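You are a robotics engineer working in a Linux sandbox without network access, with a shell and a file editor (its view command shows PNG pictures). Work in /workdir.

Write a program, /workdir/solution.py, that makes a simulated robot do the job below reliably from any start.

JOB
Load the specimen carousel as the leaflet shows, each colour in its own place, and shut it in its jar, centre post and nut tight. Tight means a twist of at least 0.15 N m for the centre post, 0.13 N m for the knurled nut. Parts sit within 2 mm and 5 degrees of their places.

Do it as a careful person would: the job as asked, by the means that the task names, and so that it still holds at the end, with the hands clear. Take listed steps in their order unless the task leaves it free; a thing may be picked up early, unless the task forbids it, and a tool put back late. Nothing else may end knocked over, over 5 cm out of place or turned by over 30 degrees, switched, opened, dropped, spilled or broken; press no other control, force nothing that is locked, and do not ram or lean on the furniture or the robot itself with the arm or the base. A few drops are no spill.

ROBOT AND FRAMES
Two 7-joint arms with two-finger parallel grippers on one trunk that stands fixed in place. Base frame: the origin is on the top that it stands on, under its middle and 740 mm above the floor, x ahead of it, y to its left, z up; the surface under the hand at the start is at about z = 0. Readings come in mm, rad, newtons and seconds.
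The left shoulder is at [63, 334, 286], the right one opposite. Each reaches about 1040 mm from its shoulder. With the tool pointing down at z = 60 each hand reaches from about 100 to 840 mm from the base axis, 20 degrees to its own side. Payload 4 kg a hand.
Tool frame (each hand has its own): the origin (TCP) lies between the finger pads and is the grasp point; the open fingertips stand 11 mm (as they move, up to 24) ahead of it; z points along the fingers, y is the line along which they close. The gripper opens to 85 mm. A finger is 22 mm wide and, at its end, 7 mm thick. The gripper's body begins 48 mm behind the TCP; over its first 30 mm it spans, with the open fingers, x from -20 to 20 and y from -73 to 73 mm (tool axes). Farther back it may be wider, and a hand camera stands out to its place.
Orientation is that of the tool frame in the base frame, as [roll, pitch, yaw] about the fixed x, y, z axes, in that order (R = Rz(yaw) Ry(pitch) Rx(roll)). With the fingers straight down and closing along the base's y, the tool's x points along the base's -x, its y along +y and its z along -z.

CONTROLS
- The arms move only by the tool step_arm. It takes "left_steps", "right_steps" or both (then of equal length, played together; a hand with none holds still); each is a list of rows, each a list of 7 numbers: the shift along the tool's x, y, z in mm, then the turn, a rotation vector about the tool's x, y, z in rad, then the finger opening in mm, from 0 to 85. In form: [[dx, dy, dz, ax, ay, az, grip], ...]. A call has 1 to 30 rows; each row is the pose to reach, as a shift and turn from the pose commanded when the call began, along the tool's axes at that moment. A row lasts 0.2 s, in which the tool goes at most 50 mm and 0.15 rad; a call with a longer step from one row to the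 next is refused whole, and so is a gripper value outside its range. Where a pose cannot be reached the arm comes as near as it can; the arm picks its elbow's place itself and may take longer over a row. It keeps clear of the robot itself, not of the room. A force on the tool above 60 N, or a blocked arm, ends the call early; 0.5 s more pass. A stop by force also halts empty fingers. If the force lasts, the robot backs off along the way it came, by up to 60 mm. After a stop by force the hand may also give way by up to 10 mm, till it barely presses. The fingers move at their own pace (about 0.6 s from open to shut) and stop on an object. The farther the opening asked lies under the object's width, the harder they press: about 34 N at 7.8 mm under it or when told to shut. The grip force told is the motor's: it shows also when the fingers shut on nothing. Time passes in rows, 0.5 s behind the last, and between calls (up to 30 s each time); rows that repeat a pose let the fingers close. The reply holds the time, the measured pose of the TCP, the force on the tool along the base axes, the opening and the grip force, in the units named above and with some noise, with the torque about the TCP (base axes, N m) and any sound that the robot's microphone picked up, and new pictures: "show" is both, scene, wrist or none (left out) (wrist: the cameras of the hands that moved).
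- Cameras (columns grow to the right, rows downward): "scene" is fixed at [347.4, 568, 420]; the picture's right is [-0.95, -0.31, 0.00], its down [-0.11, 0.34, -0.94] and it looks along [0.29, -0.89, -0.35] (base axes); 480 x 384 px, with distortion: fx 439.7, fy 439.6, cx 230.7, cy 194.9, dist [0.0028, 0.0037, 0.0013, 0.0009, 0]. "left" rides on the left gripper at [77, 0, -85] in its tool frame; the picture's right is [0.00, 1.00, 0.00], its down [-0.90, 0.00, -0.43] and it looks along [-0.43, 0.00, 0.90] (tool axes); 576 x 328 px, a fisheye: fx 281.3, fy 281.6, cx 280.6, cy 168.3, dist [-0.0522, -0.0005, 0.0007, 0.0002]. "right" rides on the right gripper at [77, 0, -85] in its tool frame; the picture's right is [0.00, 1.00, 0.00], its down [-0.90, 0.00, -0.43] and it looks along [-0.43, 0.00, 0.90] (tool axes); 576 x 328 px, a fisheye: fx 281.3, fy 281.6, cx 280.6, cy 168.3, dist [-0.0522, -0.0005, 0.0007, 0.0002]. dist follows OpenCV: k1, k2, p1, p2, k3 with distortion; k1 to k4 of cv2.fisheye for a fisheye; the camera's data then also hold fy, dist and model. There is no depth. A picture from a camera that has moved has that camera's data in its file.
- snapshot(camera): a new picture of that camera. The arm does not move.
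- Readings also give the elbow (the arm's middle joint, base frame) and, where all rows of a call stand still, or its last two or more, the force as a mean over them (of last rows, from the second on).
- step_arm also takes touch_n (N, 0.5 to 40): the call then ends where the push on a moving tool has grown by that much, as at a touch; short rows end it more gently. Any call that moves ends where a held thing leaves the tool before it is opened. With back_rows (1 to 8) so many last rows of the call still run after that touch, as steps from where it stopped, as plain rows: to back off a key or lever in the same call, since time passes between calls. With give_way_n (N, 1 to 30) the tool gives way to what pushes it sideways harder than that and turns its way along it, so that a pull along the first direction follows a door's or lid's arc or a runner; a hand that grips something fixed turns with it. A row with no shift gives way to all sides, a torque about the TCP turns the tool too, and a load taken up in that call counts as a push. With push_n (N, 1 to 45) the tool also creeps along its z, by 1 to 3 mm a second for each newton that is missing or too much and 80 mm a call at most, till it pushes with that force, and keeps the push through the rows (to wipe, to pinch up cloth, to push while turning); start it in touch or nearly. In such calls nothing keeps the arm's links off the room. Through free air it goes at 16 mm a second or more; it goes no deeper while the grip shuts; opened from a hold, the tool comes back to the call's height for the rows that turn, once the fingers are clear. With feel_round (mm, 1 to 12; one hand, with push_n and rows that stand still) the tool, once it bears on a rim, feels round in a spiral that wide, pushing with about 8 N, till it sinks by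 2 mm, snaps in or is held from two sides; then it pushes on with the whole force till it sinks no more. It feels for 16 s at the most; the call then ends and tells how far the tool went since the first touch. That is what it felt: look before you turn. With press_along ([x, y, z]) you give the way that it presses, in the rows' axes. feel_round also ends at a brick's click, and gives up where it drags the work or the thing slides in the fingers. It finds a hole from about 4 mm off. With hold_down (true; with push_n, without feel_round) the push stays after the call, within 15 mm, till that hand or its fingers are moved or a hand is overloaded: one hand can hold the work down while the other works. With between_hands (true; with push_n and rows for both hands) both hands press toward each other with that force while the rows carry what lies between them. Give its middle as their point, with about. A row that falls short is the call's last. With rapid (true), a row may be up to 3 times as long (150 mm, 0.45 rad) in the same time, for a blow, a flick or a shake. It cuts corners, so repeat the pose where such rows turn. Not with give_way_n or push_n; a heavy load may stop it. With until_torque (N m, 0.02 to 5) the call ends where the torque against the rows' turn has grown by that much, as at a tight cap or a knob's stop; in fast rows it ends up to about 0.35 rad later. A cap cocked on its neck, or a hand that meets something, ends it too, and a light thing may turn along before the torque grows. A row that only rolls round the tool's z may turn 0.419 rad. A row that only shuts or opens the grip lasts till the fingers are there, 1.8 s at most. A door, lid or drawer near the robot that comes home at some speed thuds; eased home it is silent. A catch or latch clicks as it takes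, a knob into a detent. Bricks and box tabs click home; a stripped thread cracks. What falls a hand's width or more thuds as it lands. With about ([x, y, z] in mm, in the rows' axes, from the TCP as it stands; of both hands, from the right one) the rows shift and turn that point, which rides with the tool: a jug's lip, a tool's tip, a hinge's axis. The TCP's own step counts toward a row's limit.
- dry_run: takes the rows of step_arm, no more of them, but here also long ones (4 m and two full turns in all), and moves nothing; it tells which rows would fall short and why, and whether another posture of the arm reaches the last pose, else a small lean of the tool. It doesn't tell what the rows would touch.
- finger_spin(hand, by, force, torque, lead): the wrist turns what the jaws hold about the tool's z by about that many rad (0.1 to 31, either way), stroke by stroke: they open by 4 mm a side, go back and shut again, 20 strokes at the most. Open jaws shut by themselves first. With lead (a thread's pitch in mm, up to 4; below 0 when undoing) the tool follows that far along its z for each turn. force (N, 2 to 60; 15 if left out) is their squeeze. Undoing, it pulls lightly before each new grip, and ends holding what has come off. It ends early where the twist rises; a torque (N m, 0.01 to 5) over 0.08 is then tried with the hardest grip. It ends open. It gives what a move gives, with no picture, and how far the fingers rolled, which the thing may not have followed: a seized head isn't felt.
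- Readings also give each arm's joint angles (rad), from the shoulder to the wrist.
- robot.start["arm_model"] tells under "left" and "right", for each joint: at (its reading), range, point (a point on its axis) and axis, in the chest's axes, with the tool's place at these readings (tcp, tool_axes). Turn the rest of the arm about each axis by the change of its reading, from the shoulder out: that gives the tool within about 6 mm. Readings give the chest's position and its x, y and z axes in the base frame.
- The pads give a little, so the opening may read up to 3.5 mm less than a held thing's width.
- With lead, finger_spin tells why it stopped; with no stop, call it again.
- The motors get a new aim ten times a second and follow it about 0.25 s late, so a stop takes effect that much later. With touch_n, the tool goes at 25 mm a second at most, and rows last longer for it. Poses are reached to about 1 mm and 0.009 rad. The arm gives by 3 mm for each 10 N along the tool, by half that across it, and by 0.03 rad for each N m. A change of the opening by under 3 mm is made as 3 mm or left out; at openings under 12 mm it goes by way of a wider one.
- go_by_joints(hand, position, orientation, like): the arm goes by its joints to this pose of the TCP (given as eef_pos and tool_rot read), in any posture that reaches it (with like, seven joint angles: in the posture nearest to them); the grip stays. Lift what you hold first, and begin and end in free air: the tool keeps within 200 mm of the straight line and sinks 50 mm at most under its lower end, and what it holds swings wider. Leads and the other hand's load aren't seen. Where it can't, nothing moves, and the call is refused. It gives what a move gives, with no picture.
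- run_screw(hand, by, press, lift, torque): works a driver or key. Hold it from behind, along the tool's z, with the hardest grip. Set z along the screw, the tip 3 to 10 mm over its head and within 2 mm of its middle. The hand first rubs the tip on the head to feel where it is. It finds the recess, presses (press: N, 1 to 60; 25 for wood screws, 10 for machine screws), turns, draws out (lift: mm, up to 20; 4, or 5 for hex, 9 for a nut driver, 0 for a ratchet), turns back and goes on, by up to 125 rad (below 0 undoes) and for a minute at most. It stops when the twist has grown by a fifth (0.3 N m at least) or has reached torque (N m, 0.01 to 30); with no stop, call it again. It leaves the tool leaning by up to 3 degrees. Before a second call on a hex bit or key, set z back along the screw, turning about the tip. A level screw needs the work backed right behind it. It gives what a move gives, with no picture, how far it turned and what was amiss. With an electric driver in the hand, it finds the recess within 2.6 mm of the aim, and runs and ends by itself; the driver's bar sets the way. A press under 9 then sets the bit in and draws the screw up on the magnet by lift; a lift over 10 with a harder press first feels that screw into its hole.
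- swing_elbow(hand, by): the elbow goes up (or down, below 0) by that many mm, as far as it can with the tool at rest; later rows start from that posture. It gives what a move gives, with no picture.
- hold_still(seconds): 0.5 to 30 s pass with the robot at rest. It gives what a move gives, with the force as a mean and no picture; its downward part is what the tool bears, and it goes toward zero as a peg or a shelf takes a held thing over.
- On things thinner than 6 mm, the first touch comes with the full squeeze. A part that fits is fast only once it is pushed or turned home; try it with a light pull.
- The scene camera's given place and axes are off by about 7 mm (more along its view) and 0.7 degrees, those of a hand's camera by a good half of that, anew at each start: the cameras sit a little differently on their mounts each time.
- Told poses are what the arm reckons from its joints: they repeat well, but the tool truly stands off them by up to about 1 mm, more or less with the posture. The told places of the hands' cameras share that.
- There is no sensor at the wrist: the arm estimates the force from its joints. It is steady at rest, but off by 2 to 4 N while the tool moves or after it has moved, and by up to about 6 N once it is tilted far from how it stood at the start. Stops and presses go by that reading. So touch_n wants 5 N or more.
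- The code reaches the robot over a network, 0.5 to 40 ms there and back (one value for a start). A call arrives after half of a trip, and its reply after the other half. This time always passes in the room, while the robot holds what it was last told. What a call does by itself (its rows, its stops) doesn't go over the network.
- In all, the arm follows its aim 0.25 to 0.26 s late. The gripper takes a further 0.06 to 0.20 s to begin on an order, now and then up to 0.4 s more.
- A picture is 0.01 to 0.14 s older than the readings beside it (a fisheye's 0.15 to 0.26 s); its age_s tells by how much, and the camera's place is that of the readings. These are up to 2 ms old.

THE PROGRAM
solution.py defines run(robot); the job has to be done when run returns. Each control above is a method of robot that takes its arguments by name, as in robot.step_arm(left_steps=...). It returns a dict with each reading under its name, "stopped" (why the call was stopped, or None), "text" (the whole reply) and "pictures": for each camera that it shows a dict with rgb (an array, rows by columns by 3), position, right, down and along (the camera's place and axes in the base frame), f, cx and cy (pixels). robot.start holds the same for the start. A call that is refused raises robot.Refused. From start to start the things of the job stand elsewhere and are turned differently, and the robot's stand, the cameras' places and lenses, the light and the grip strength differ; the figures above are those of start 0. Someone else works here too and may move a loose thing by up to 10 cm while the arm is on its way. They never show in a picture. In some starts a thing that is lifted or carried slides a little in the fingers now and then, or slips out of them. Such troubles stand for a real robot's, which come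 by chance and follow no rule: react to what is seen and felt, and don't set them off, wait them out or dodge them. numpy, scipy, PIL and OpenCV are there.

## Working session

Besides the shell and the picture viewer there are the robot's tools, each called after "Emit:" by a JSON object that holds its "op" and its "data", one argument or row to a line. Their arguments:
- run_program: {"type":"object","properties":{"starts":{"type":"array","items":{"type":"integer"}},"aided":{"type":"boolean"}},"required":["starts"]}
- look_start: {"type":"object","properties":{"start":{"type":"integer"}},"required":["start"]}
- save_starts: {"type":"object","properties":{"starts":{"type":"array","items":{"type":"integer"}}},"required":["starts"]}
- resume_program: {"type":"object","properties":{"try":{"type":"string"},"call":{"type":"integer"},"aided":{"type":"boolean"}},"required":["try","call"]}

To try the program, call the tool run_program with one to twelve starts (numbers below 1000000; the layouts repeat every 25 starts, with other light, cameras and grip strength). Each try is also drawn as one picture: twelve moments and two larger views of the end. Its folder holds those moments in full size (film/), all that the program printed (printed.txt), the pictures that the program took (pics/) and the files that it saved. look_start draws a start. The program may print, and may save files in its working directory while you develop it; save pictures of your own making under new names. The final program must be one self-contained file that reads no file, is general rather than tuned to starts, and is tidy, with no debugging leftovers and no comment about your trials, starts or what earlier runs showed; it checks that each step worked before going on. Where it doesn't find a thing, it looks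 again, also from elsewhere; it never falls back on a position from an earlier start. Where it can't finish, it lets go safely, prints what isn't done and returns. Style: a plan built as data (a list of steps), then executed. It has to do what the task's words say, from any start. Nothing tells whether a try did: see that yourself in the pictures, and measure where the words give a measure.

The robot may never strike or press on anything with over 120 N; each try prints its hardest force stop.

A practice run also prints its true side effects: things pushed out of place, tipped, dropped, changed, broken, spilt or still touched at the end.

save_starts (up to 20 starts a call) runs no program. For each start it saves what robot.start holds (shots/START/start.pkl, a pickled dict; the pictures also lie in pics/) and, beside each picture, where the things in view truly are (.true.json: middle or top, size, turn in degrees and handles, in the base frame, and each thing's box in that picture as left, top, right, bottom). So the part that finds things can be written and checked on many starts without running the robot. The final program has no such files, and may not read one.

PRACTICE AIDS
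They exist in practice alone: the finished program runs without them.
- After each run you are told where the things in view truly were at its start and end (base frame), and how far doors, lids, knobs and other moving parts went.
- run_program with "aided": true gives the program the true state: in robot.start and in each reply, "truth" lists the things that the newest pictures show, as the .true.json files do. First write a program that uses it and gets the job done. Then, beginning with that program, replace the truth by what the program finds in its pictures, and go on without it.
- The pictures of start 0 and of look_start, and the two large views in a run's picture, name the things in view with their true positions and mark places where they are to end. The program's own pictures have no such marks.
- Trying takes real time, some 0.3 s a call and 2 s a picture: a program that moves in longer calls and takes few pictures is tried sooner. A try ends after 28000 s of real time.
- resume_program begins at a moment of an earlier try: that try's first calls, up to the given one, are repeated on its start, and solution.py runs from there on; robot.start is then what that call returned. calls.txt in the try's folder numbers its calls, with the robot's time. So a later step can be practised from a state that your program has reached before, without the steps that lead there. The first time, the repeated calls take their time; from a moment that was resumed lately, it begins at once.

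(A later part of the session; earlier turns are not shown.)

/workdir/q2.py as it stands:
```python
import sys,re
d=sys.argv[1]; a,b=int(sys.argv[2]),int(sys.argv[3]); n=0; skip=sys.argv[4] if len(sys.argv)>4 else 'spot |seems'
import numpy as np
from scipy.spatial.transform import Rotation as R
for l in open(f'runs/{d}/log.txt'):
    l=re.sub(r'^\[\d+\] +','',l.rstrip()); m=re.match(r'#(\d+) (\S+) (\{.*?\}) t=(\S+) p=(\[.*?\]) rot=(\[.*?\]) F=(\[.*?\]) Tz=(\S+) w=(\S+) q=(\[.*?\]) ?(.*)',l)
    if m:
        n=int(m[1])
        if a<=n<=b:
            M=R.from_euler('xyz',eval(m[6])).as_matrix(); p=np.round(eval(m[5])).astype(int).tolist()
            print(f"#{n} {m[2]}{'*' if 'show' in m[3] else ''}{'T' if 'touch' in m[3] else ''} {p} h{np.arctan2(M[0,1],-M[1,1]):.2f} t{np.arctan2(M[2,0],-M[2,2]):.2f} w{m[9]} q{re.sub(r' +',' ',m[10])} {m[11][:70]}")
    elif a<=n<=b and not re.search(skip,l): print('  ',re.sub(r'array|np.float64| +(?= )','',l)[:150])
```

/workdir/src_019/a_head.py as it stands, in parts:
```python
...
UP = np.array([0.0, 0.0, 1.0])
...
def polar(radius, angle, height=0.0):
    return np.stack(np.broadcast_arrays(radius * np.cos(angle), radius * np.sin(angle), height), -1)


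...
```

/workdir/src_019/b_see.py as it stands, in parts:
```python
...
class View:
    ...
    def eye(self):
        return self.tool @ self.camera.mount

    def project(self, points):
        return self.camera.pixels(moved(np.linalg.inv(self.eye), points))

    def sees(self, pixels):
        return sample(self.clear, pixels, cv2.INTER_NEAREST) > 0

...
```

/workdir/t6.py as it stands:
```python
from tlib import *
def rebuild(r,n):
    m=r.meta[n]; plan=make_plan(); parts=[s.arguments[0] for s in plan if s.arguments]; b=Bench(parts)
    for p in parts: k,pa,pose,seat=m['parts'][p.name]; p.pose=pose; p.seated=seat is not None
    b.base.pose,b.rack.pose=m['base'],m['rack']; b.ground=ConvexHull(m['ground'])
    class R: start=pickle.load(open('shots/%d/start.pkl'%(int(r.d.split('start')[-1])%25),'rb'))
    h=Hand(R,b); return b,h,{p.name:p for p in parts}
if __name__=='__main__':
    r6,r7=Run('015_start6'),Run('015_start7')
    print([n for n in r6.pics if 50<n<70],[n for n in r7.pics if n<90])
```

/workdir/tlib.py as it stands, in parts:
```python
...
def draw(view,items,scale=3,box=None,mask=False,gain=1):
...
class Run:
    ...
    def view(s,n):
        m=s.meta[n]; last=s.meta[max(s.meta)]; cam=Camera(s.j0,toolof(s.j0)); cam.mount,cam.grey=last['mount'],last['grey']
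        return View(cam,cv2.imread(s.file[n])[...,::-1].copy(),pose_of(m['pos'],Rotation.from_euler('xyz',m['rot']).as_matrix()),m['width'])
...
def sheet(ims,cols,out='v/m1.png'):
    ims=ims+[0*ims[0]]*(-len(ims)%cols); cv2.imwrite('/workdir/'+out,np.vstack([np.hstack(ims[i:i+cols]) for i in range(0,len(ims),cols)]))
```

Emit:
{"op": "run_program", "data": {
  "starts": [0,1,2,3,4,5,6,7,8,9,10,11]
}}

```text
start 0: the program ran to its end; ended at 5022 s after 1263 calls; force stops 0; side effects: jar stub black on the floor; picture: runs/019_start0/film.png
truly, at the start (base frame, mm): jar base middle [568.0, -354.0, 28.0], turned 134.0 degrees; carousel plate middle [386.0, -203.0, 12.0], turned 161.0 degrees; small mount middle [842.0, -364.0, 10.0], turned 117.0 degrees; grounding collar middle [925.0, -427.0, 5.0], turned 114.0 degrees; small mount middle [790.0, -346.0, 10.0], turned 113.0 degrees; grounding collar middle [763.0, -292.0, 5.0], turned 127.0 degrees; small mount middle [874.0, -402.0, 10.0], turned 117.0 degrees; grounding collar middle [859.0, -309.0, 5.0], turned 135.0 degrees; pin stub middle [496.0, -55.0, 13.0], turned 147.0 degrees; pin stub middle [522.0, -15.0, 13.0], turned 147.0 degrees; pin stub middle [416.0, -3.0, 13.0], turned 147.0 degrees; pin stub middle [442.0, 37.0, 13.0], turned 147.0 degrees; pin stub middle [603.0, -68.0, 13.0], turned 147.0 degrees; pin stub middle [536.0, -82.0, 13.0], turned 147.0 degrees; pin stub middle [482.0, 11.0, 13.0], turned 147.0 degrees; pin stub middle [456.0, -29.0, 13.0], turned 147.0 degrees
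truly, at the end (base frame, mm): jar base middle [568.0, -354.0, 28.0], turned 134.0 degrees; carousel plate middle [568.0, -354.0, 32.0], turned 135.0 degrees; small mount middle [544.0, -378.0, 33.0], turned 128.0 degrees; grounding collar middle [544.0, -378.0, 39.0], turned 136.0 degrees; small mount middle [601.0, -363.0, 33.0], turned 112.0 degrees; grounding collar middle [601.0, -362.0, 39.0], turned 121.0 degrees; small mount middle [559.0, -321.0, 33.0], turned 85.0 degrees; grounding collar middle [559.0, -321.0, 39.0], turned 87.0 degrees; pin stub middle [496.0, -56.0, 13.0], turned 147.0 degrees; pin stub middle [522.0, -16.0, 13.0], turned 147.0 degrees; pin stub middle [416.0, -3.0, 13.0], turned 147.0 degrees; pin stub middle [904.0, 517.0, -731.0], turned 57.0 degrees; pin stub middle [578.0, -289.0, 31.0], turned -105.0 degrees; pin stub middle [536.0, -82.0, 13.0], turned 147.0 degrees; pin stub middle [483.0, 11.0, 13.0], turned 147.0 degrees; pin stub middle [456.0, -30.0, 13.0], turned 146.0 degrees
put the yellow stub in its place: the yellow stub slipped out of the fingers
put the black stub in its place: the black stub slipped out of the fingers
put the black stub in its place: there is no room to take the black stub
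put the black stub in its place: the black stub doesn't stay where it is seen
put the black stub in its place: the black stub doesn't stay where it is seen
put the black stub in its place: the arm didn't get where it was sent (None)
put the black stub in its place: the black stub doesn't stay where it is seen
put the black stub in its place: the black stub doesn't stay where it is seen
put the black stub in its place: the black stub doesn't stay where it is seen
Not done: put the black stub in its place; put the orange stub in its place; put the blue stub in its place; put the white stub in its place; put the red stub in its place; put the teal stub in its place; put the pink stub in its place; put the green stub in its place; put the purple stub in its place

start 1: the program ran to its end; ended at 1202 s after 408 calls; force stops 0; side effects: none; picture: runs/019_start1/film.png
truly, at the start (base frame, mm): jar base middle [541.0, -339.0, 28.0], turned 142.0 degrees; carousel plate middle [329.0, -142.0, 12.0], turned 168.0 degrees; small mount middle [781.0, -422.0, 10.0], turned 140.0 degrees; grounding collar middle [921.0, -480.0, 5.0], turned 122.0 degrees; small mount middle [745.0, -372.0, 10.0], turned 121.0 degrees; grounding collar middle [856.0, -366.0, 5.0], turned 137.0 degrees; small mount middle [882.0, -515.0, 10.0], turned 108.0 degrees; grounding collar middle [832.0, -288.0, 5.0], turned 141.0 degrees; pin stub middle [487.0, -33.0, 13.0], turned 141.0 degrees; pin stub middle [517.0, 5.0, 13.0], turned 141.0 degrees; pin stub middle [412.0, 27.0, 13.0], turned 141.0 degrees; pin stub middle [442.0, 65.0, 13.0], turned 141.0 degrees; pin stub middle [592.0, -56.0, 13.0], turned 141.0 degrees; pin stub middle [524.0, -63.0, 13.0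], turned 141.0 degrees; pin stub middle [479.0, 35.0, 13.0], turned 141.0 degrees; pin stub middle [449.0, -3.0, 13.0], turned 141.0 degrees
truly, at the end (base frame, mm): jar base middle [540.0, -339.0, 28.0], turned 143.0 degrees; carousel plate middle [541.0, -340.0, 32.0], turned 144.0 degrees; small mount middle [521.0, -367.0, 33.0], turned 144.0 degrees; grounding collar middle [576.0, -343.0, 39.0], turned 72.0 degrees; small mount middle [575.0, -343.0, 33.0], turned 125.0 degrees; grounding collar middle [527.0, -308.0, 39.0], turned 102.0 degrees; small mount middle [527.0, -308.0, 33.0], turned 114.0 degrees; grounding collar middle [521.0, -367.0, 39.0], turned 164.0 degrees; pin stub middle [502.0, -393.0, 31.0], turned -151.0 degrees; pin stub middle [478.0, -360.0, 31.0], turned 76.0 degrees; pin stub middle [478.0, -319.0, 31.0], turned -49.0 degrees; pin stub middle [502.0, -286.0, 31.0], turned -86.0 degrees; pin stub middle [542.0, -274.0, 31.0], turned 152.0 degrees; pin stub middle [581.0, -287.0, 31.0], turned 116.0 degrees; pin stub middle [604.0, -319.0, 31.0], turned 75.0 degrees; pin stub middle [603.0, -360.0, 31.0], turned 79.0 degrees
put the black stub in its place: the black stub slipped out of the fingers
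put the orange stub in its place: the orange stub slipped out of the fingers
put the blue stub in its place: the blue stub slipped out of the fingers
put the white stub in its place: the white stub slipped out of the fingers
put the green stub in its place: the green stub slipped out of the fingers
The carousel is loaded and shut in its jar.

start 2: the program ran to its end; ended at 1691 s after 554 calls; force stops 0; side effects: none; picture: runs/019_start2/film.png
truly, at the start (base frame, mm): jar base middle [557.0, -357.0, 28.0], turned 146.0 degrees; carousel plate middle [321.0, -126.0, 12.0], turned 146.0 degrees; small mount middle [828.0, -425.0, 10.0], turned 123.0 degrees; grounding collar middle [895.0, -504.0, 5.0], turned 119.0 degrees; small mount middle [783.0, -398.0, 10.0], turned 113.0 degrees; grounding collar middle [750.0, -318.0, 5.0], turned 131.0 degrees; small mount middle [927.0, -389.0, 10.0], turned 119.0 degrees; grounding collar middle [755.0, -229.0, 5.0], turned 112.0 degrees; pin stub middle [485.0, -68.0, 13.0], turned 132.0 degrees; pin stub middle [521.0, -36.0, 13.0], turned 132.0 degrees; pin stub middle [421.0, 3.0, 13.0], turned 132.0 degrees; pin stub middle [456.0, 36.0, 13.0], turned 132.0 degrees; pin stub middle [585.0, -107.0, 13.0], turned 132.0 degrees; pin stub middle [517.0, -104.0, 13.0], turned 132.0 degrees; pin stub middle [488.0, 0.0, 13.0], turned 132.0 degrees; pin stub middle [453.0, -32.0, 13.0], turned 132.0 degrees
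truly, at the end (base frame, mm): jar base middle [557.0, -357.0, 28.0], turned 146.0 degrees; carousel plate middle [556.0, -357.0, 32.0], turned 145.0 degrees; small mount middle [537.0, -385.0, 33.0], turned 137.0 degrees; grounding collar middle [591.0, -360.0, 39.0], turned 113.0 degrees; small mount middle [591.0, -360.0, 33.0], turned 15.0 degrees; grounding collar middle [538.0, -385.0, 39.0], turned 158.0 degrees; small mount middle [543.0, -326.0, 33.0], turned 34.0 degrees; grounding collar middle [543.0, -326.0, 39.0], turned 74.0 degrees; pin stub middle [518.0, -411.0, 31.0], turned -15.0 degrees; pin stub middle [494.0, -378.0, 31.0], turned 92.0 degrees; pin stub middle [494.0, -338.0, 31.0], turned 87.0 degrees; pin stub middle [517.0, -304.0, 31.0], turned 79.0 degrees; pin stub middle [556.0, -291.0, 31.0], turned 152.0 degrees; pin stub middle [595.0, -303.0, 31.0], turned 148.0 degrees; pin stub middle [619.0, -336.0, 31.0], turned 55.0 degrees; pin stub middle [619.0, -377.0, 31.0], turned 97.0 degrees
put the red mount's collar in its place: the red mount's collar slipped out of the fingers
put the black stub in its place: the black stub slipped out of the fingers
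put the white stub in its place: the white stub slipped out of the fingers
put the red stub in its place: the red stub slipped out of the fingers
put the teal stub in its place: the teal stub slipped out of the fingers
put the pink stub in its place: the pink stub slipped out of the fingers
put the green stub in its place: the green stub slipped out of the fingers
put the purple stub in its place: the purple stub slipped out of the fingers
The carousel is loaded and shut in its jar.

start 3: the program ran to its end; ended at 1154 s after 396 calls; force stops 0; side effects: none; picture: runs/019_start3/film.png
truly, at the start (base frame, mm): jar base middle [555.0, -336.0, 28.0], turned 135.0 degrees; carousel plate middle [320.0, -126.0, 12.0], turned 162.0 degrees; small mount middle [660.0, -442.0, 10.0], turned 143.0 degrees; grounding collar middle [921.0, -432.0, 5.0], turned 141.0 degrees; small mount middle [806.0, -410.0, 10.0], turned 125.0 degrees; grounding collar middle [871.0, -392.0, 5.0], turned 147.0 degrees; small mount middle [863.0, -480.0, 10.0], turned 127.0 degrees; grounding collar middle [751.0, -258.0, 5.0], turned 101.0 degrees; pin stub middle [478.0, -62.0, 13.0], turned 132.0 degrees; pin stub middle [514.0, -30.0, 13.0], turned 132.0 degrees; pin stub middle [414.0, 9.0, 13.0], turned 132.0 degrees; pin stub middle [450.0, 41.0, 13.0], turned 132.0 degrees; pin stub middle [578.0, -102.0, 13.0], turned 132.0 degrees; pin stub middle [510.0, -98.0, 13.0], turned 132.0 degrees; pin stub middle [482.0, 6.0, 13.0], turned 132.0 degrees; pin stub middle [446.0, -27.0, 13.0], turned 132.0 degrees
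truly, at the end (base frame, mm): jar base middle [555.0, -336.0, 28.0], turned 135.0 degrees; carousel plate middle [555.0, -336.0, 32.0], turned 135.0 degrees; small mount middle [531.0, -360.0, 33.0], turned -180.0 degrees; grounding collar middle [532.0, -360.0, 39.0], turned 164.0 degrees; small mount middle [588.0, -345.0, 33.0], turned 100.0 degrees; grounding collar middle [546.0, -303.0, 39.0], turned 105.0 degrees; small mount middle [546.0, -303.0, 33.0], turned 32.0 degrees; grounding collar middle [588.0, -345.0, 39.0], turned 95.0 degrees; pin stub middle [508.0, -382.0, 31.0], turned -147.0 degrees; pin stub middle [490.0, -346.0, 31.0], turned 97.0 degrees; pin stub middle [496.0, -307.0, 31.0], turned 112.0 degrees; pin stub middle [525.0, -278.0, 31.0], turned -127.0 degrees; pin stub middle [565.0, -271.0, 31.0], turned 144.0 degrees; pin stub middle [601.0, -290.0, 31.0], turned 120.0 degrees; pin stub middle [620.0, -325.0, 31.0], turned 94.0 degrees; pin stub middle [613.0, -366.0, 31.0], turned 115.0 degrees
put the black stub in its place: the black stub slipped out of the fingers
put the orange stub in its place: the orange stub slipped out of the fingers
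put the white stub in its place: the white stub slipped out of the fingers
put the pink stub in its place: the pink stub slipped out of the fingers
The carousel is loaded and shut in its jar.

start 4: the program ran to its end; ended at 1310 s after 437 calls; force stops 0; side effects: none; picture: runs/019_start4/film.png
truly, at the start (base frame, mm): jar base middle [539.0, -368.0, 28.0], turned 133.0 degrees; carousel plate middle [316.0, -127.0, 12.0], turned 166.0 degrees; small mount middle [692.0, -411.0, 10.0], turned 113.0 degrees; grounding collar middle [934.0, -490.0, 5.0], turned 144.0 degrees; small mount middle [773.0, -391.0, 10.0], turned 121.0 degrees; grounding collar middle [773.0, -286.0, 5.0], turned 151.0 degrees; small mount middle [907.0, -410.0, 10.0], turned 122.0 degrees; grounding collar middle [846.0, -322.0, 5.0], turned 131.0 degrees; pin stub middle [482.0, -72.0, 13.0], turned 129.0 degrees; pin stub middle [519.0, -42.0, 13.0], turned 129.0 degrees; pin stub middle [422.0, 3.0, 13.0], turned 129.0 degrees; pin stub middle [459.0, 33.0, 13.0], turned 129.0 degrees; pin stub middle [579.0, -117.0, 13.0], turned 129.0 degrees; pin stub middle [512.0, -109.0, 13.0], turned 129.0 degrees; pin stub middle [489.0, -4.0, 13.0], turned 129.0 degrees; pin stub middle [452.0, -34.0, 13.0], turned 129.0 degrees
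truly, at the end (base frame, mm): jar base middle [539.0, -368.0, 28.0], turned 133.0 degrees; carousel plate middle [539.0, -368.0, 32.0], turned 133.0 degrees; small mount middle [514.0, -392.0, 33.0], turned 122.0 degrees; grounding collar middle [514.0, -392.0, 39.0], turned 126.0 degrees; small mount middle [572.0, -379.0, 33.0], turned 122.0 degrees; grounding collar middle [532.0, -335.0, 39.0], turned 97.0 degrees; small mount middle [532.0, -335.0, 33.0], turned 86.0 degrees; grounding collar middle [572.0, -379.0, 39.0], turned 128.0 degrees; pin stub middle [491.0, -413.0, 31.0], turned 96.0 degrees; pin stub middle [473.0, -376.0, 31.0], turned 91.0 degrees; pin stub middle [481.0, -336.0, 31.0], turned 85.0 degrees; pin stub middle [511.0, -308.0, 31.0], turned -142.0 degrees; pin stub middle [552.0, -304.0, 31.0], turned 139.0 degrees; pin stub middle [587.0, -323.0, 31.0], turned 103.0 degrees; pin stub middle [604.0, -360.0, 31.0], turned 59.0 degrees; pin stub middle [596.0, -400.0, 31.0], turned 107.0 degrees
put the black stub in its place: the black stub slipped out of the fingers
put the white stub in its place: the white stub slipped out of the fingers
put the red stub in its place: the red stub slipped out of the fingers
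put the pink stub in its place: the pink stub slipped out of the fingers
put the green stub in its place: the green stub slipped out of the fingers
The carousel is loaded and shut in its jar.

start 5: the program ran to its end; ended at 489 s after 188 calls; force stops 0; side effects: none; picture: runs/019_start5/film.png
truly, at the start (base frame, mm): jar base middle [580.0, -325.0, 28.0], turned 136.0 degrees; carousel plate middle [409.0, -132.0, 12.0], turned 140.0 degrees; small mount middle [793.0, -416.0, 10.0], turned 146.0 degrees; grounding collar middle [1001.0, -434.0, 5.0], turned 102.0 degrees; small mount middle [744.0, -376.0, 10.0], turned 120.0 degrees; grounding collar middle [867.0, -271.0, 5.0], turned 134.0 degrees; small mount middle [933.0, -456.0, 10.0], turned 169.0 degrees; grounding collar middle [919.0, -342.0, 5.0], turned 108.0 degrees; pin stub middle [518.0, -65.0, 13.0], turned 134.0 degrees; pin stub middle [553.0, -32.0, 13.0], turned 134.0 degrees; pin stub middle [452.0, 4.0, 13.0], turned 134.0 degrees; pin stub middle [487.0, 38.0, 13.0], turned 134.0 degrees; pin stub middle [619.0, -102.0, 13.0], turned 134.0 degrees; pin stub middle [551.0, -100.0, 13.0], turned 134.0 degrees; pin stub middle [520.0, 3.0, 13.0], turned 134.0 degrees; pin stub middle [485.0, -30.0, 13.0], turned 134.0 degrees
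truly, at the end (base frame, mm): jar base middle [580.0, -325.0, 28.0], turned 136.0 degrees; carousel plate middle [580.0, -325.0, 32.0], turned 136.0 degrees; small mount middle [557.0, -349.0, 33.0], turned 144.0 degrees; grounding collar middle [571.0, -292.0, 39.0], turned 1.0 degrees; small mount middle [614.0, -334.0, 33.0], turned -140.0 degrees; grounding collar middle [557.0, -350.0, 39.0], turned 169.0 degrees; small mount middle [571.0, -292.0, 33.0], turned 52.0 degrees; grounding collar middle [614.0, -334.0, 39.0], turned 103.0 degrees; pin stub middle [518.0, -65.0, 13.0], turned 134.0 degrees; pin stub middle [553.0, -32.0, 13.0], turned 134.0 degrees; pin stub middle [452.0, 4.0, 13.0], turned 134.0 degrees; pin stub middle [487.0, 38.0, 13.0], turned 134.0 degrees; pin stub middle [619.0, -102.0, 13.0], turned 134.0 degrees; pin stub middle [551.0, -100.0, 13.0], turned 134.0 degrees; pin stub middle [520.0, 3.0, 13.0], turned 134.0 degrees; pin stub middle [485.0, -30.0, 13.0], turned 134.0 degrees
put the black mount in its place: the black mount slipped out of the fingers
put the red mount in its place: the red mount slipped out of the fingers
put the green mount in its place: the green mount slipped out of the fingers
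put the black mount's collar in its place: the black mount's collar slipped out of the fingers
put the red mount's collar in its place: the red mount's collar slipped out of the fingers
put the green mount's collar in its place: the green mount's collar slipped out of the fingers
The carousel is loaded and shut in its jar.

start 6: the program ran to its end; ended at 434 s after 173 calls; force stops 0; side effects: none; picture: runs/019_start6/film.png
truly, at the start (base frame, mm): jar base middle [518.0, -334.0, 28.0], turned 130.0 degrees; carousel plate middle [364.0, -151.0, 12.0], turned 147.0 degrees; small mount middle [814.0, -474.0, 10.0], turned 128.0 degrees; grounding collar middle [914.0, -390.0, 5.0], turned 126.0 degrees; small mount middle [709.0, -404.0, 10.0], turned 155.0 degrees; grounding collar middle [875.0, -337.0, 5.0], turned 143.0 degrees; small mount middle [881.0, -456.0, 10.0], turned 134.0 degrees; grounding collar middle [743.0, -268.0, 5.0], turned 117.0 degrees; pin stub middle [468.0, -52.0, 13.0], turned 142.0 degrees; pin stub middle [497.0, -14.0, 13.0], turned 142.0 degrees; pin stub middle [392.0, 7.0, 13.0], turned 142.0 degrees; pin stub middle [422.0, 45.0, 13.0], turned 142.0 degrees; pin stub middle [573.0, -73.0, 13.0], turned 142.0 degrees; pin stub middle [505.0, -81.0, 13.0], turned 142.0 degrees; pin stub middle [459.0, 16.0, 13.0], turned 142.0 degrees; pin stub middle [430.0, -22.0, 13.0], turned 142.0 degrees
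truly, at the end (base frame, mm): jar base middle [518.0, -334.0, 28.0], turned 130.0 degrees; carousel plate middle [518.0, -334.0, 32.0], turned 130.0 degrees; small mount middle [492.0, -356.0, 33.0], turned -144.0 degrees; grounding collar middle [512.0, -301.0, 39.0], turned 90.0 degrees; small mount middle [551.0, -346.0, 33.0], turned 164.0 degrees; grounding collar middle [493.0, -356.0, 39.0], turned 143.0 degrees; small mount middle [512.0, -301.0, 33.0], turned 105.0 degrees; grounding collar middle [551.0, -346.0, 39.0], turned 104.0 degrees; pin stub middle [468.0, -52.0, 13.0], turned 142.0 degrees; pin stub middle [497.0, -14.0, 13.0], turned 142.0 degrees; pin stub middle [392.0, 7.0, 13.0], turned 142.0 degrees; pin stub middle [422.0, 45.0, 13.0], turned 142.0 degrees; pin stub middle [573.0, -73.0, 13.0], turned 142.0 degrees; pin stub middle [505.0, -81.0, 13.0], turned 142.0 degrees; pin stub middle [459.0, 16.0, 13.0], turned 142.0 degrees; pin stub middle [430.0, -22.0, 13.0], turned 142.0 degrees
put the black mount in its place: the black mount slipped out of the fingers
put the red mount in its place: the red mount slipped out of the fingers
put the green mount in its place: the green mount slipped out of the fingers
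put the black mount's collar in its place: the black mount's collar slipped out of the fingers
put the red mount's collar in its place: the red mount's collar slipped out of the fingers
put the green mount's collar in its place: the green mount's collar slipped out of the fingers
The carousel is loaded and shut in its jar.

start 7: the program ran to its end; ended at 463 s after 175 calls; force stops 0; side effects: none; picture: runs/019_start7/film.png
truly, at the start (base frame, mm): jar base middle [520.0, -320.0, 28.0], turned 147.0 degrees; carousel plate middle [357.0, -152.0, 12.0], turned 154.0 degrees; small mount middle [844.0, -312.0, 10.0], turned 99.0 degrees; grounding collar middle [932.0, -480.0, 5.0], turned 118.0 degrees; small mount middle [763.0, -298.0, 10.0], turned 152.0 degrees; grounding collar middle [906.0, -414.0, 5.0], turned 143.0 degrees; small mount middle [857.0, -449.0, 10.0], turned 125.0 degrees; grounding collar middle [867.0, -363.0, 5.0], turned 148.0 degrees; pin stub middle [507.0, -44.0, 13.0], turned 140.0 degrees; pin stub middle [538.0, -8.0, 13.0], turned 140.0 degrees; pin stub middle [434.0, 18.0, 13.0], turned 140.0 degrees; pin stub middle [465.0, 54.0, 13.0], turned 140.0 degrees; pin stub middle [611.0, -70.0, 13.0], turned 140.0 degrees; pin stub middle [543.0, -76.0, 13.0], turned 140.0 degrees; pin stub middle [501.0, 23.0, 13.0], turned 140.0 degrees; pin stub middle [470.0, -13.0, 13.0], turned 140.0 degrees
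truly, at the end (base frame, mm): jar base middle [520.0, -320.0, 28.0], turned 147.0 degrees; carousel plate middle [521.0, -319.0, 32.0], turned 147.0 degrees; small mount middle [502.0, -348.0, 33.0], turned 126.0 degrees; grounding collar middle [502.0, -348.0, 39.0], turned 136.0 degrees; small mount middle [555.0, -321.0, 33.0], turned -135.0 degrees; grounding collar middle [506.0, -288.0, 39.0], turned 96.0 degrees; small mount middle [505.0, -288.0, 33.0], turned 112.0 degrees; grounding collar middle [555.0, -321.0, 39.0], turned 153.0 degrees; pin stub middle [507.0, -44.0, 13.0], turned 140.0 degrees; pin stub middle [538.0, -8.0, 13.0], turned 140.0 degrees; pin stub middle [434.0, 18.0, 13.0], turned 140.0 degrees; pin stub middle [465.0, 54.0, 13.0], turned 140.0 degrees; pin stub middle [611.0, -70.0, 13.0], turned 140.0 degrees; pin stub middle [543.0, -76.0, 13.0], turned 140.0 degrees; pin stub middle [501.0, 23.0, 13.0], turned 140.0 degrees; pin stub middle [470.0, -13.0, 13.0], turned 140.0 degrees
put the black mount in its place: the black mount slipped out of the fingers
put the red mount in its place: the red mount slipped out of the fingers
put the green mount in its place: the green mount slipped out of the fingers
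put the black mount's collar in its place: the black mount's collar slipped out of the fingers
put the red mount's collar in its place: the red mount's collar slipped out of the fingers
put the green mount's collar in its place: the green mount's collar slipped out of the fingers
The carousel is loaded and shut in its jar.

start 8: the program ran to its end; ended at 878 s after 303 calls; force stops 0; side effects: none; picture: runs/019_start8/film.png
truly, at the start (base frame, mm): jar base middle [549.0, -375.0, 28.0], turned 132.0 degrees; carousel plate middle [307.0, -136.0, 12.0], turned 144.0 degrees; small mount middle [825.0, -416.0, 10.0], turned 121.0 degrees; grounding collar middle [903.0, -408.0, 5.0], turned 131.0 degrees; small mount middle [691.0, -309.0, 10.0], turned 164.0 degrees; grounding collar middle [865.0, -357.0, 5.0], turned 143.0 degrees; small mount middle [855.0, -452.0, 10.0], turned 148.0 degrees; grounding collar middle [776.0, -238.0, 5.0], turned 114.0 degrees; pin stub middle [459.0, -64.0, 13.0], turned 123.0 degrees; pin stub middle [499.0, -37.0, 13.0], turned 123.0 degrees; pin stub middle [406.0, 17.0, 13.0], turned 123.0 degrees; pin stub middle [446.0, 43.0, 13.0], turned 123.0 degrees; pin stub middle [552.0, -117.0, 13.0], turned 123.0 degrees; pin stub middle [485.0, -104.0, 13.0], turned 123.0 degrees; pin stub middle [473.0, 3.0, 13.0], turned 123.0 degrees; pin stub middle [433.0, -23.0, 13.0], turned 123.0 degrees
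truly, at the end (base frame, mm): jar base middle [549.0, -375.0, 28.0], turned 132.0 degrees; carousel plate middle [549.0, -375.0, 32.0], turned 132.0 degrees; small mount middle [525.0, -397.0, 33.0], turned 91.0 degrees; grounding collar middle [583.0, -385.0, 39.0], turned 129.0 degrees; small mount middle [582.0, -385.0, 33.0], turned -161.0 degrees; grounding collar middle [568.0, -386.0, 49.0], turned 151.0 degrees; small mount middle [542.0, -341.0, 33.0], turned 121.0 degrees; grounding collar middle [541.0, -341.0, 39.0], turned 46.0 degrees; pin stub middle [459.0, -64.0, 13.0], turned 123.0 degrees; pin stub middle [499.0, -37.0, 13.0], turned 123.0 degrees; pin stub middle [406.0, 17.0, 13.0], turned 123.0 degrees; pin stub middle [446.0, 43.0, 13.0], turned 123.0 degrees; pin stub middle [552.0, -117.0, 13.0], turned 123.0 degrees; pin stub middle [485.0, -104.0, 13.0], turned 123.0 degrees; pin stub middle [473.0, 3.0, 13.0], turned 123.0 degrees; pin stub middle [433.0, -23.0, 13.0], turned 123.0 degrees
put the black mount in its place: the black mount slipped out of the fingers
put the red mount in its place: the red mount slipped out of the fingers
put the green mount in its place: the green mount slipped out of the fingers
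put the black mount's collar in its place: the black mount's collar slipped out of the fingers
put the red mount's collar in its place: the red mount's collar slipped out of the fingers
put the green mount's collar in its place: the green mount's collar slipped out of the fingers
put the green mount's collar in its place: the green mount's collar is nowhere to be seen
Not done: put the green mount's collar in its place

start 9: the program ran to its end; ended at 606 s after 112 calls; force stops 0; side effects: none; picture: runs/019_start9/film.png
truly, at the start (base frame, mm): jar base middle [538.0, -330.0, 28.0], turned 140.0 degrees; carousel plate middle [364.0, -158.0, 12.0], turned 162.0 degrees; small mount middle [766.0, -290.0, 10.0], turned 162.0 degrees; grounding collar middle [923.0, -427.0, 5.0], turned 133.0 degrees; small mount middle [812.0, -345.0, 10.0], turned 130.0 degrees; grounding collar middle [901.0, -361.0, 5.0], turned 137.0 degrees; small mount middle [847.0, -390.0, 10.0], turned 159.0 degrees; grounding collar middle [696.0, -370.0, 5.0], turned 114.0 degrees; pin stub middle [504.0, -75.0, 13.0], turned 131.0 degrees; pin stub middle [540.0, -44.0, 13.0], turned 131.0 degrees; pin stub middle [441.0, -3.0, 13.0], turned 131.0 degrees; pin stub middle [477.0, 29.0, 13.0], turned 131.0 degrees; pin stub middle [603.0, -116.0, 13.0], turned 131.0 degrees; pin stub middle [535.0, -111.0, 13.0], turned 131.0 degrees; pin stub middle [508.0, -7.0, 13.0], turned 131.0 degrees; pin stub middle [472.0, -39.0, 13.0], turned 131.0 degrees
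truly, at the end (base frame, mm): jar base middle [537.0, -330.0, 28.0], turned 140.0 degrees; carousel plate middle [537.0, -329.0, 32.0], turned 139.0 degrees; small mount middle [773.0, -293.0, 10.0], turned 154.0 degrees; grounding collar middle [923.0, -427.0, 5.0], turned 133.0 degrees; small mount middle [812.0, -345.0, 10.0], turned 130.0 degrees; grounding collar middle [901.0, -361.0, 5.0], turned 137.0 degrees; small mount middle [847.0, -390.0, 10.0], turned 159.0 degrees; grounding collar middle [696.0, -370.0, 5.0], turned 114.0 degrees; pin stub middle [504.0, -75.0, 13.0], turned 131.0 degrees; pin stub middle [540.0, -44.0, 13.0], turned 131.0 degrees; pin stub middle [441.0, -3.0, 13.0], turned 131.0 degrees; pin stub middle [477.0, 29.0, 13.0], turned 131.0 degrees; pin stub middle [603.0, -116.0, 13.0], turned 131.0 degrees; pin stub middle [535.0, -111.0, 13.0], turned 131.0 degrees; pin stub middle [508.0, -7.0, 13.0], turned 131.0 degrees; pin stub middle [472.0, -39.0, 13.0], turned 131.0 degrees
screw the centre post tight: the centre post slipped out of the fingers
screw the centre post tight: the centre post slipped out of the fingers
screw the knurled nut tight: the knurled nut slipped out of the fingers
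screw the knurled nut tight: the knurled nut slipped out of the fingers
screw the knurled nut tight: the knurled nut slipped out of the fingers
The carousel is loaded and shut in its jar.

start 10: the program ran to its end; ended at 660 s after 141 calls; force stops 0; side effects: none; picture: runs/019_start10/film.png
truly, at the start (base frame, mm): jar base middle [590.0, -345.0, 28.0], turned 130.0 degrees; carousel plate middle [311.0, -128.0, 12.0], turned 160.0 degrees; small mount middle [795.0, -422.0, 10.0], turned 135.0 degrees; grounding collar middle [920.0, -423.0, 5.0], turned 132.0 degrees; small mount middle [738.0, -389.0, 10.0], turned 170.0 degrees; grounding collar middle [868.0, -350.0, 5.0], turned 131.0 degrees; small mount middle [833.0, -468.0, 10.0], turned 153.0 degrees; grounding collar middle [800.0, -294.0, 5.0], turned 170.0 degrees; pin stub middle [508.0, -94.0, 13.0], turned 137.0 degrees; pin stub middle [541.0, -59.0, 13.0], turned 137.0 degrees; pin stub middle [438.0, -29.0, 13.0], turned 137.0 degrees; pin stub middle [470.0, 6.0, 13.0], turned 137.0 degrees; pin stub middle [612.0, -124.0, 13.0], turned 137.0 degrees; pin stub middle [544.0, -127.0, 13.0], turned 137.0 degrees; pin stub middle [506.0, -26.0, 13.0], turned 137.0 degrees; pin stub middle [473.0, -62.0, 13.0], turned 137.0 degrees
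truly, at the end (base frame, mm): jar base middle [585.0, -344.0, 28.0], turned 130.0 degrees; carousel plate middle [586.0, -344.0, 32.0], turned 130.0 degrees; small mount middle [795.0, -422.0, 10.0], turned 135.0 degrees; grounding collar middle [920.0, -423.0, 5.0], turned 132.0 degrees; small mount middle [738.0, -389.0, 10.0], turned 170.0 degrees; grounding collar middle [868.0, -350.0, 5.0], turned 131.0 degrees; small mount middle [833.0, -468.0, 10.0], turned 153.0 degrees; grounding collar middle [800.0, -294.0, 5.0], turned 170.0 degrees; pin stub middle [508.0, -94.0, 13.0], turned 137.0 degrees; pin stub middle [541.0, -59.0, 13.0], turned 137.0 degrees; pin stub middle [438.0, -29.0, 13.0], turned 137.0 degrees; pin stub middle [470.0, 6.0, 13.0], turned 137.0 degrees; pin stub middle [612.0, -124.0, 13.0], turned 137.0 degrees; pin stub middle [544.0, -127.0, 13.0], turned 137.0 degrees; pin stub middle [506.0, -26.0, 13.0], turned 137.0 degrees; pin stub middle [473.0, -62.0, 13.0], turned 137.0 degrees
screw the centre post tight: the centre post slipped out of the fingers
screw the centre post tight: the centre post slipped out of the fingers
screw the knurled nut tight: the knurled nut slipped out of the fingers
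screw the knurled nut tight: the knurled nut slipped out of the fingers
screw the knurled nut tight: the knurled nut slipped out of the fingers
The carousel is loaded and shut in its jar.

start 11: the program ran to its end; ended at 560 s after 169 calls; force stops 0; side effects: none; picture: runs/019_start11/film.png
truly, at the start (base frame, mm): jar base middle [585.0, -356.0, 28.0], turned 130.0 degrees; carousel plate middle [353.0, -162.0, 12.0], turned -169.0 degrees; small mount middle [817.0, -422.0, 10.0], turned 136.0 degrees; grounding collar middle [915.0, -413.0, 5.0], turned 153.0 degrees; small mount middle [707.0, -272.0, 10.0], turned 155.0 degrees; grounding collar middle [870.0, -344.0, 5.0], turned 109.0 degrees; small mount middle [856.0, -480.0, 10.0], turned 126.0 degrees; grounding collar middle [831.0, -295.0, 5.0], turned 134.0 degrees; pin stub middle [529.0, -81.0, 13.0], turned 140.0 degrees; pin stub middle [559.0, -44.0, 13.0], turned 140.0 degrees; pin stub middle [455.0, -20.0, 13.0], turned 140.0 degrees; pin stub middle [485.0, 17.0, 13.0], turned 140.0 degrees; pin stub middle [633.0, -105.0, 13.0], turned 140.0 degrees; pin stub middle [566.0, -112.0, 13.0], turned 140.0 degrees; pin stub middle [522.0, -13.0, 13.0], turned 140.0 degrees; pin stub middle [492.0, -50.0, 13.0], turned 140.0 degrees
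truly, at the end (base frame, mm): jar base middle [585.0, -356.0, 28.0], turned 130.0 degrees; carousel plate middle [584.0, -356.0, 32.0], turned 130.0 degrees; small mount middle [558.0, -378.0, 33.0], turned 139.0 degrees; grounding collar middle [578.0, -322.0, 39.0], turned 108.0 degrees; small mount middle [617.0, -368.0, 33.0], turned 145.0 degrees; grounding collar middle [616.0, -368.0, 39.0], turned 35.0 degrees; small mount middle [578.0, -323.0, 33.0], turned 55.0 degrees; grounding collar middle [558.0, -379.0, 39.0], turned 149.0 degrees; pin stub middle [529.0, -81.0, 13.0], turned 140.0 degrees; pin stub middle [559.0, -44.0, 13.0], turned 140.0 degrees; pin stub middle [455.0, -20.0, 13.0], turned 140.0 degrees; pin stub middle [485.0, 17.0, 13.0], turned 140.0 degrees; pin stub middle [633.0, -105.0, 13.0], turned 140.0 degrees; pin stub middle [566.0, -112.0, 13.0], turned 140.0 degrees; pin stub middle [522.0, -13.0, 13.0], turned 140.0 degrees; pin stub middle [492.0, -50.0, 13.0], turned 140.0 degrees
screw the centre post tight: the centre post slipped out of the fingers
put the black mount in its place: the black mount slipped out of the fingers
put the green mount in its place: the green mount slipped out of the fingers
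put the black mount's collar in its place: the black mount's collar slipped out of the fingers
put the red mount's collar in its place: the red mount's collar slipped out of the fingers
The carousel is loaded and shut in its jar.
```

```bash
cd /workdir; cat ends.py; grep -c "END FOR END" runs/019_*/log.txt | tr '\n' ' '; cat > t25.py <<'E'
from t6 import *
ims=[]
for s in (1,2,3,4,5,6,7,11,8,0):
    r=Run('019_start%d'%s); m=r.meta[max(r.meta)]; c=m['base'][:3,3]+30*UP
    best=None
    for n in r.pics[-12:]:
        v=r.view(n); px=v.project(c+polar(45,np.arange(0,6.28,.3))); sc=v.sees(px).mean()+n*1e-3-np.linalg.norm(v.eye[:3,3]-c)/2000
        if best is None or sc>best[0]: best=(sc,n)
    v=r.view(best[1]); p=v.project(c[None])[0]; im=draw(v,[],1.6,(p[0],p[1],90)); cv2.putText(im,'%d #%d'%(s,best[1]),(4,16),0,.6,(255,0,255),2); ims.append(im)
sheet(ims,5)
E
python3 t25.py
```

```text
import cv2,glob,sys,numpy as np
from tlib import *
ims=[]
for d in sorted(glob.glob('runs/%s_*'%sys.argv[1])):
    F=sorted(glob.glob(d+'/pics/*_right.png'),key=lambda f:int(f.split('/')[-1].split('_')[0])); j=pic(F[-1]); cam=Camera(j,toolof(j)); v=View(cam,j['rgb'],toolof(j),40)
    c=v.project(np.array([[*toolof(j)[:2,3],40.]]))[0]; h=85
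    im=cv2.warpAffine(j['rgb'][...,::-1].copy(),np.float32([[1,0,h-c[0]],[0,1,h-c[1]]]),(2*h,2*h)); im=cv2.resize(im,None,fx=2,fy=2,interpolation=cv2.INTER_CUBIC)
    cv2.putText(im,d.split('start')[1],(4,16),0,.6,(255,0,255),2); ims.append(im)
sheet(ims,4)
runs/019_start0/log.txt:0 runs/019_start1/log.txt:0 runs/019_start10/log.txt:0 runs/019_start11/log.txt:0 runs/019_start2/log.txt:0 runs/019_start3/log.txt:0 runs/019_start4/log.txt:0 runs/019_start5/log.txt:2 runs/019_start6/log.txt:0 runs/019_start7/log.txt:0 runs/019_start8/log.txt:2 runs/019_start9/log.txt:0 
```

View /workdir/v/m1.png

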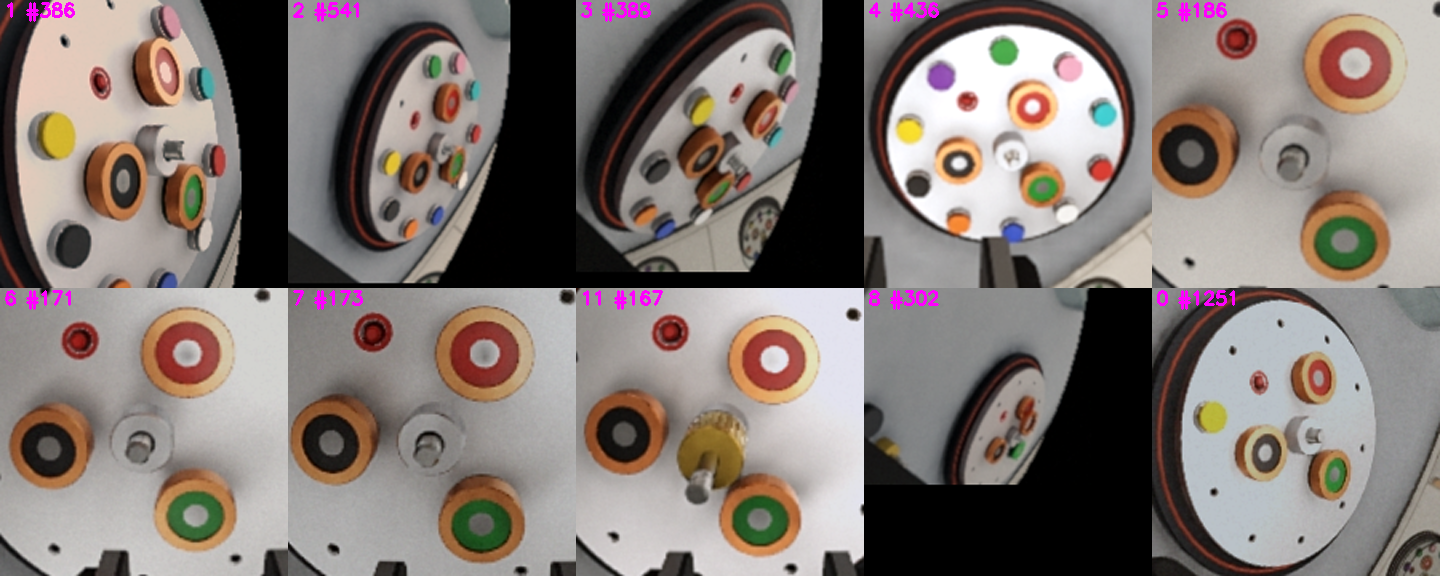

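```bash
cd /workdir; python3 q2.py 019_start0 0 9999 "spot |seems" | sed 's/ q\[.*\]//' | grep -v -E "^#[0-9]+ step\[[0-9]+\]\* .* w1[45]\.[0-9]/0" | awk '/DROP black stub/{f=1} f' | cut -c1-110 | head -24; grep -B3 "arm didn't get" runs/019_start0/log.txt | cut -c1-330; echo; python3 q2.py 019_start8 0 9999 "spot " | sed 's/ q\[.*\]//' | awk "/DROP green mount's collar/{f=1} f" | cut -c1-110 | head -12;  echo; grep -E "carousel|STEP" runs/019_start10/log.txt | cut -c1-110
```

```text
   DROP black stub row 4 of 23 [463.83 -37.11 65.31]
#151 step[23]* [469, -56, 64] h0.39 t0.00 w24.4/0 
   TROUBLE the black stub slipped out of the fingers
   === STEP put the black stub in its place
#152 step[2] [470, -55, 95] h0.39 t0.00 w0.0/27 
   close 0.43 [400. 3. 12.] -0.11
   close 0.38 [ 651. -159. 0.] -0.12
   close 0.28 [ 558. -248. -0.] -0.13
   close 0.41 [401. -7. 12.] 0.68
   close 0.21 [225. 70. -0.] -0.12
   close 0.34 [223. 82. -0.] -0.12
   close 0.31 [ 540. -109. 12.] -0.13
   close 0.42 [474. 38. 12.] -0.13
   close 0.50 [ 589. -122. 12.] -0.14
   close 0.39 [634. -35. -0.] -0.16
   grasp black stub [ 599.77 -128.3 40.11 -0.58 -0.31] width 18.0 opening 30.0
#179 step[10]* [612, -136, 83] h-0.58 t-0.32 w30.0/0 
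   measure black stub shift [-4.68 -3.71 0. ] share 0.38 paint 1.00
   close 0.29 [472. 34. 12.] -0.13
   close 0.38 [513. 11. 12.] -0.14
   close 0.42 [414. 24. 12.] -0.11
   close 0.40 [615. -85. 12.] -0.13
   close 0.45 [ 606. -258. -0.] -0.13
   close 0.47 [ 635. -278. -0.] -0.12
[7498] close 0.25 [425. -24.  12.] -0.14
[7498] seems black stub 0.47 [151.91 274.45   0.05] 0.69
[7507]   #724 step[13] {'show': 'wrist'} t=2640.1 p=[132.6, 221.1, 84.7] rot=[-3.14, -0.447, 0.0] F=[0.5, -0.3, -1.9] Tz=0.11 w=14.9/0 q=[ 1.68  0.84  0.01  1.43  0.53  0.99 -2.  ] right hand out of reach, approached as far as the arm can: row 11 (row 11: the arm would meet the robot's body; short by 17.0 mm and 0.0 rad)
[7507] TROUBLE the arm didn't get where it was sent (None)

   DROP green mount's collar row 11 of 18 [ 560.66 -387.1 92.31]
#196 step[18]* [542, -392, 93] h0.19 t0.01 w37.1/0 
   TROUBLE the green mount's collar slipped out of the fingers
   === STEP put the green mount's collar in its place
#197 step[2] [543, -392, 123] h0.19 t0.01 w0.0/18 
#198 step[7]* [507, -456, 149] h0.00 t0.45 w14.7/0 
#199 step[7]* [507, -330, 149] h0.00 t0.45 w14.7/0 
   seems green mount's collar 0.17 [ 577.66 -354.63 30.32] 0.02
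   seems green mount's collar 0.14 [ 577.55 -355.08 30.09] -0.02
   seems green mount's collar 0.12 [ 608.78 -383.2 30.31] -0.00
   seems green mount's collar 0.10 [ 617.65 -374.65 30.32] 0.00
   seems green mount's collar 0.10 [ 618.03 -373.76 30.32] 0.02

[0] === STEP move the left hand aside
[9] === STEP find the parts
[121] === STEP put the plate in its place
[207] carousel [ 590.5  -344.15    0.04] 40.3 shift [0.1  0.11 0.04] share 1.00
[242] === STEP screw the centre post tight
[267] === STEP screw the centre post tight
[530] === STEP screw the centre post tight
[607] carousel [ 591.33 -343.97    0.06] 40.3 shift [0.83 0.18 0.02] share 0.20
[637] carousel [ 585.25 -343.11    0.42] 40.6 shift [-0.54  0.18  0.42] share 0.84
[648] carousel [ 585.44 -343.19    0.27] 40.4 shift [ 0.19 -0.07 -0.15] share 1.00
[1077] === STEP put the lid in its place
[1114] carousel [ 585.74 -342.82   -0.09] 40.4 shift [ 0.29  0.36 -0.37] share 0.80
[1147] === STEP screw the knurled nut tight
[1168] === STEP screw the knurled nut tight
[1224] === STEP screw the knurled nut tight
[1500] === STEP screw the knurled nut tight
[1564] carousel [ 585.85 -342.66   -0.03] 40.3 shift [0.11 0.16 0.07] share 0.60
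[2355] === STEP take the hand away
```

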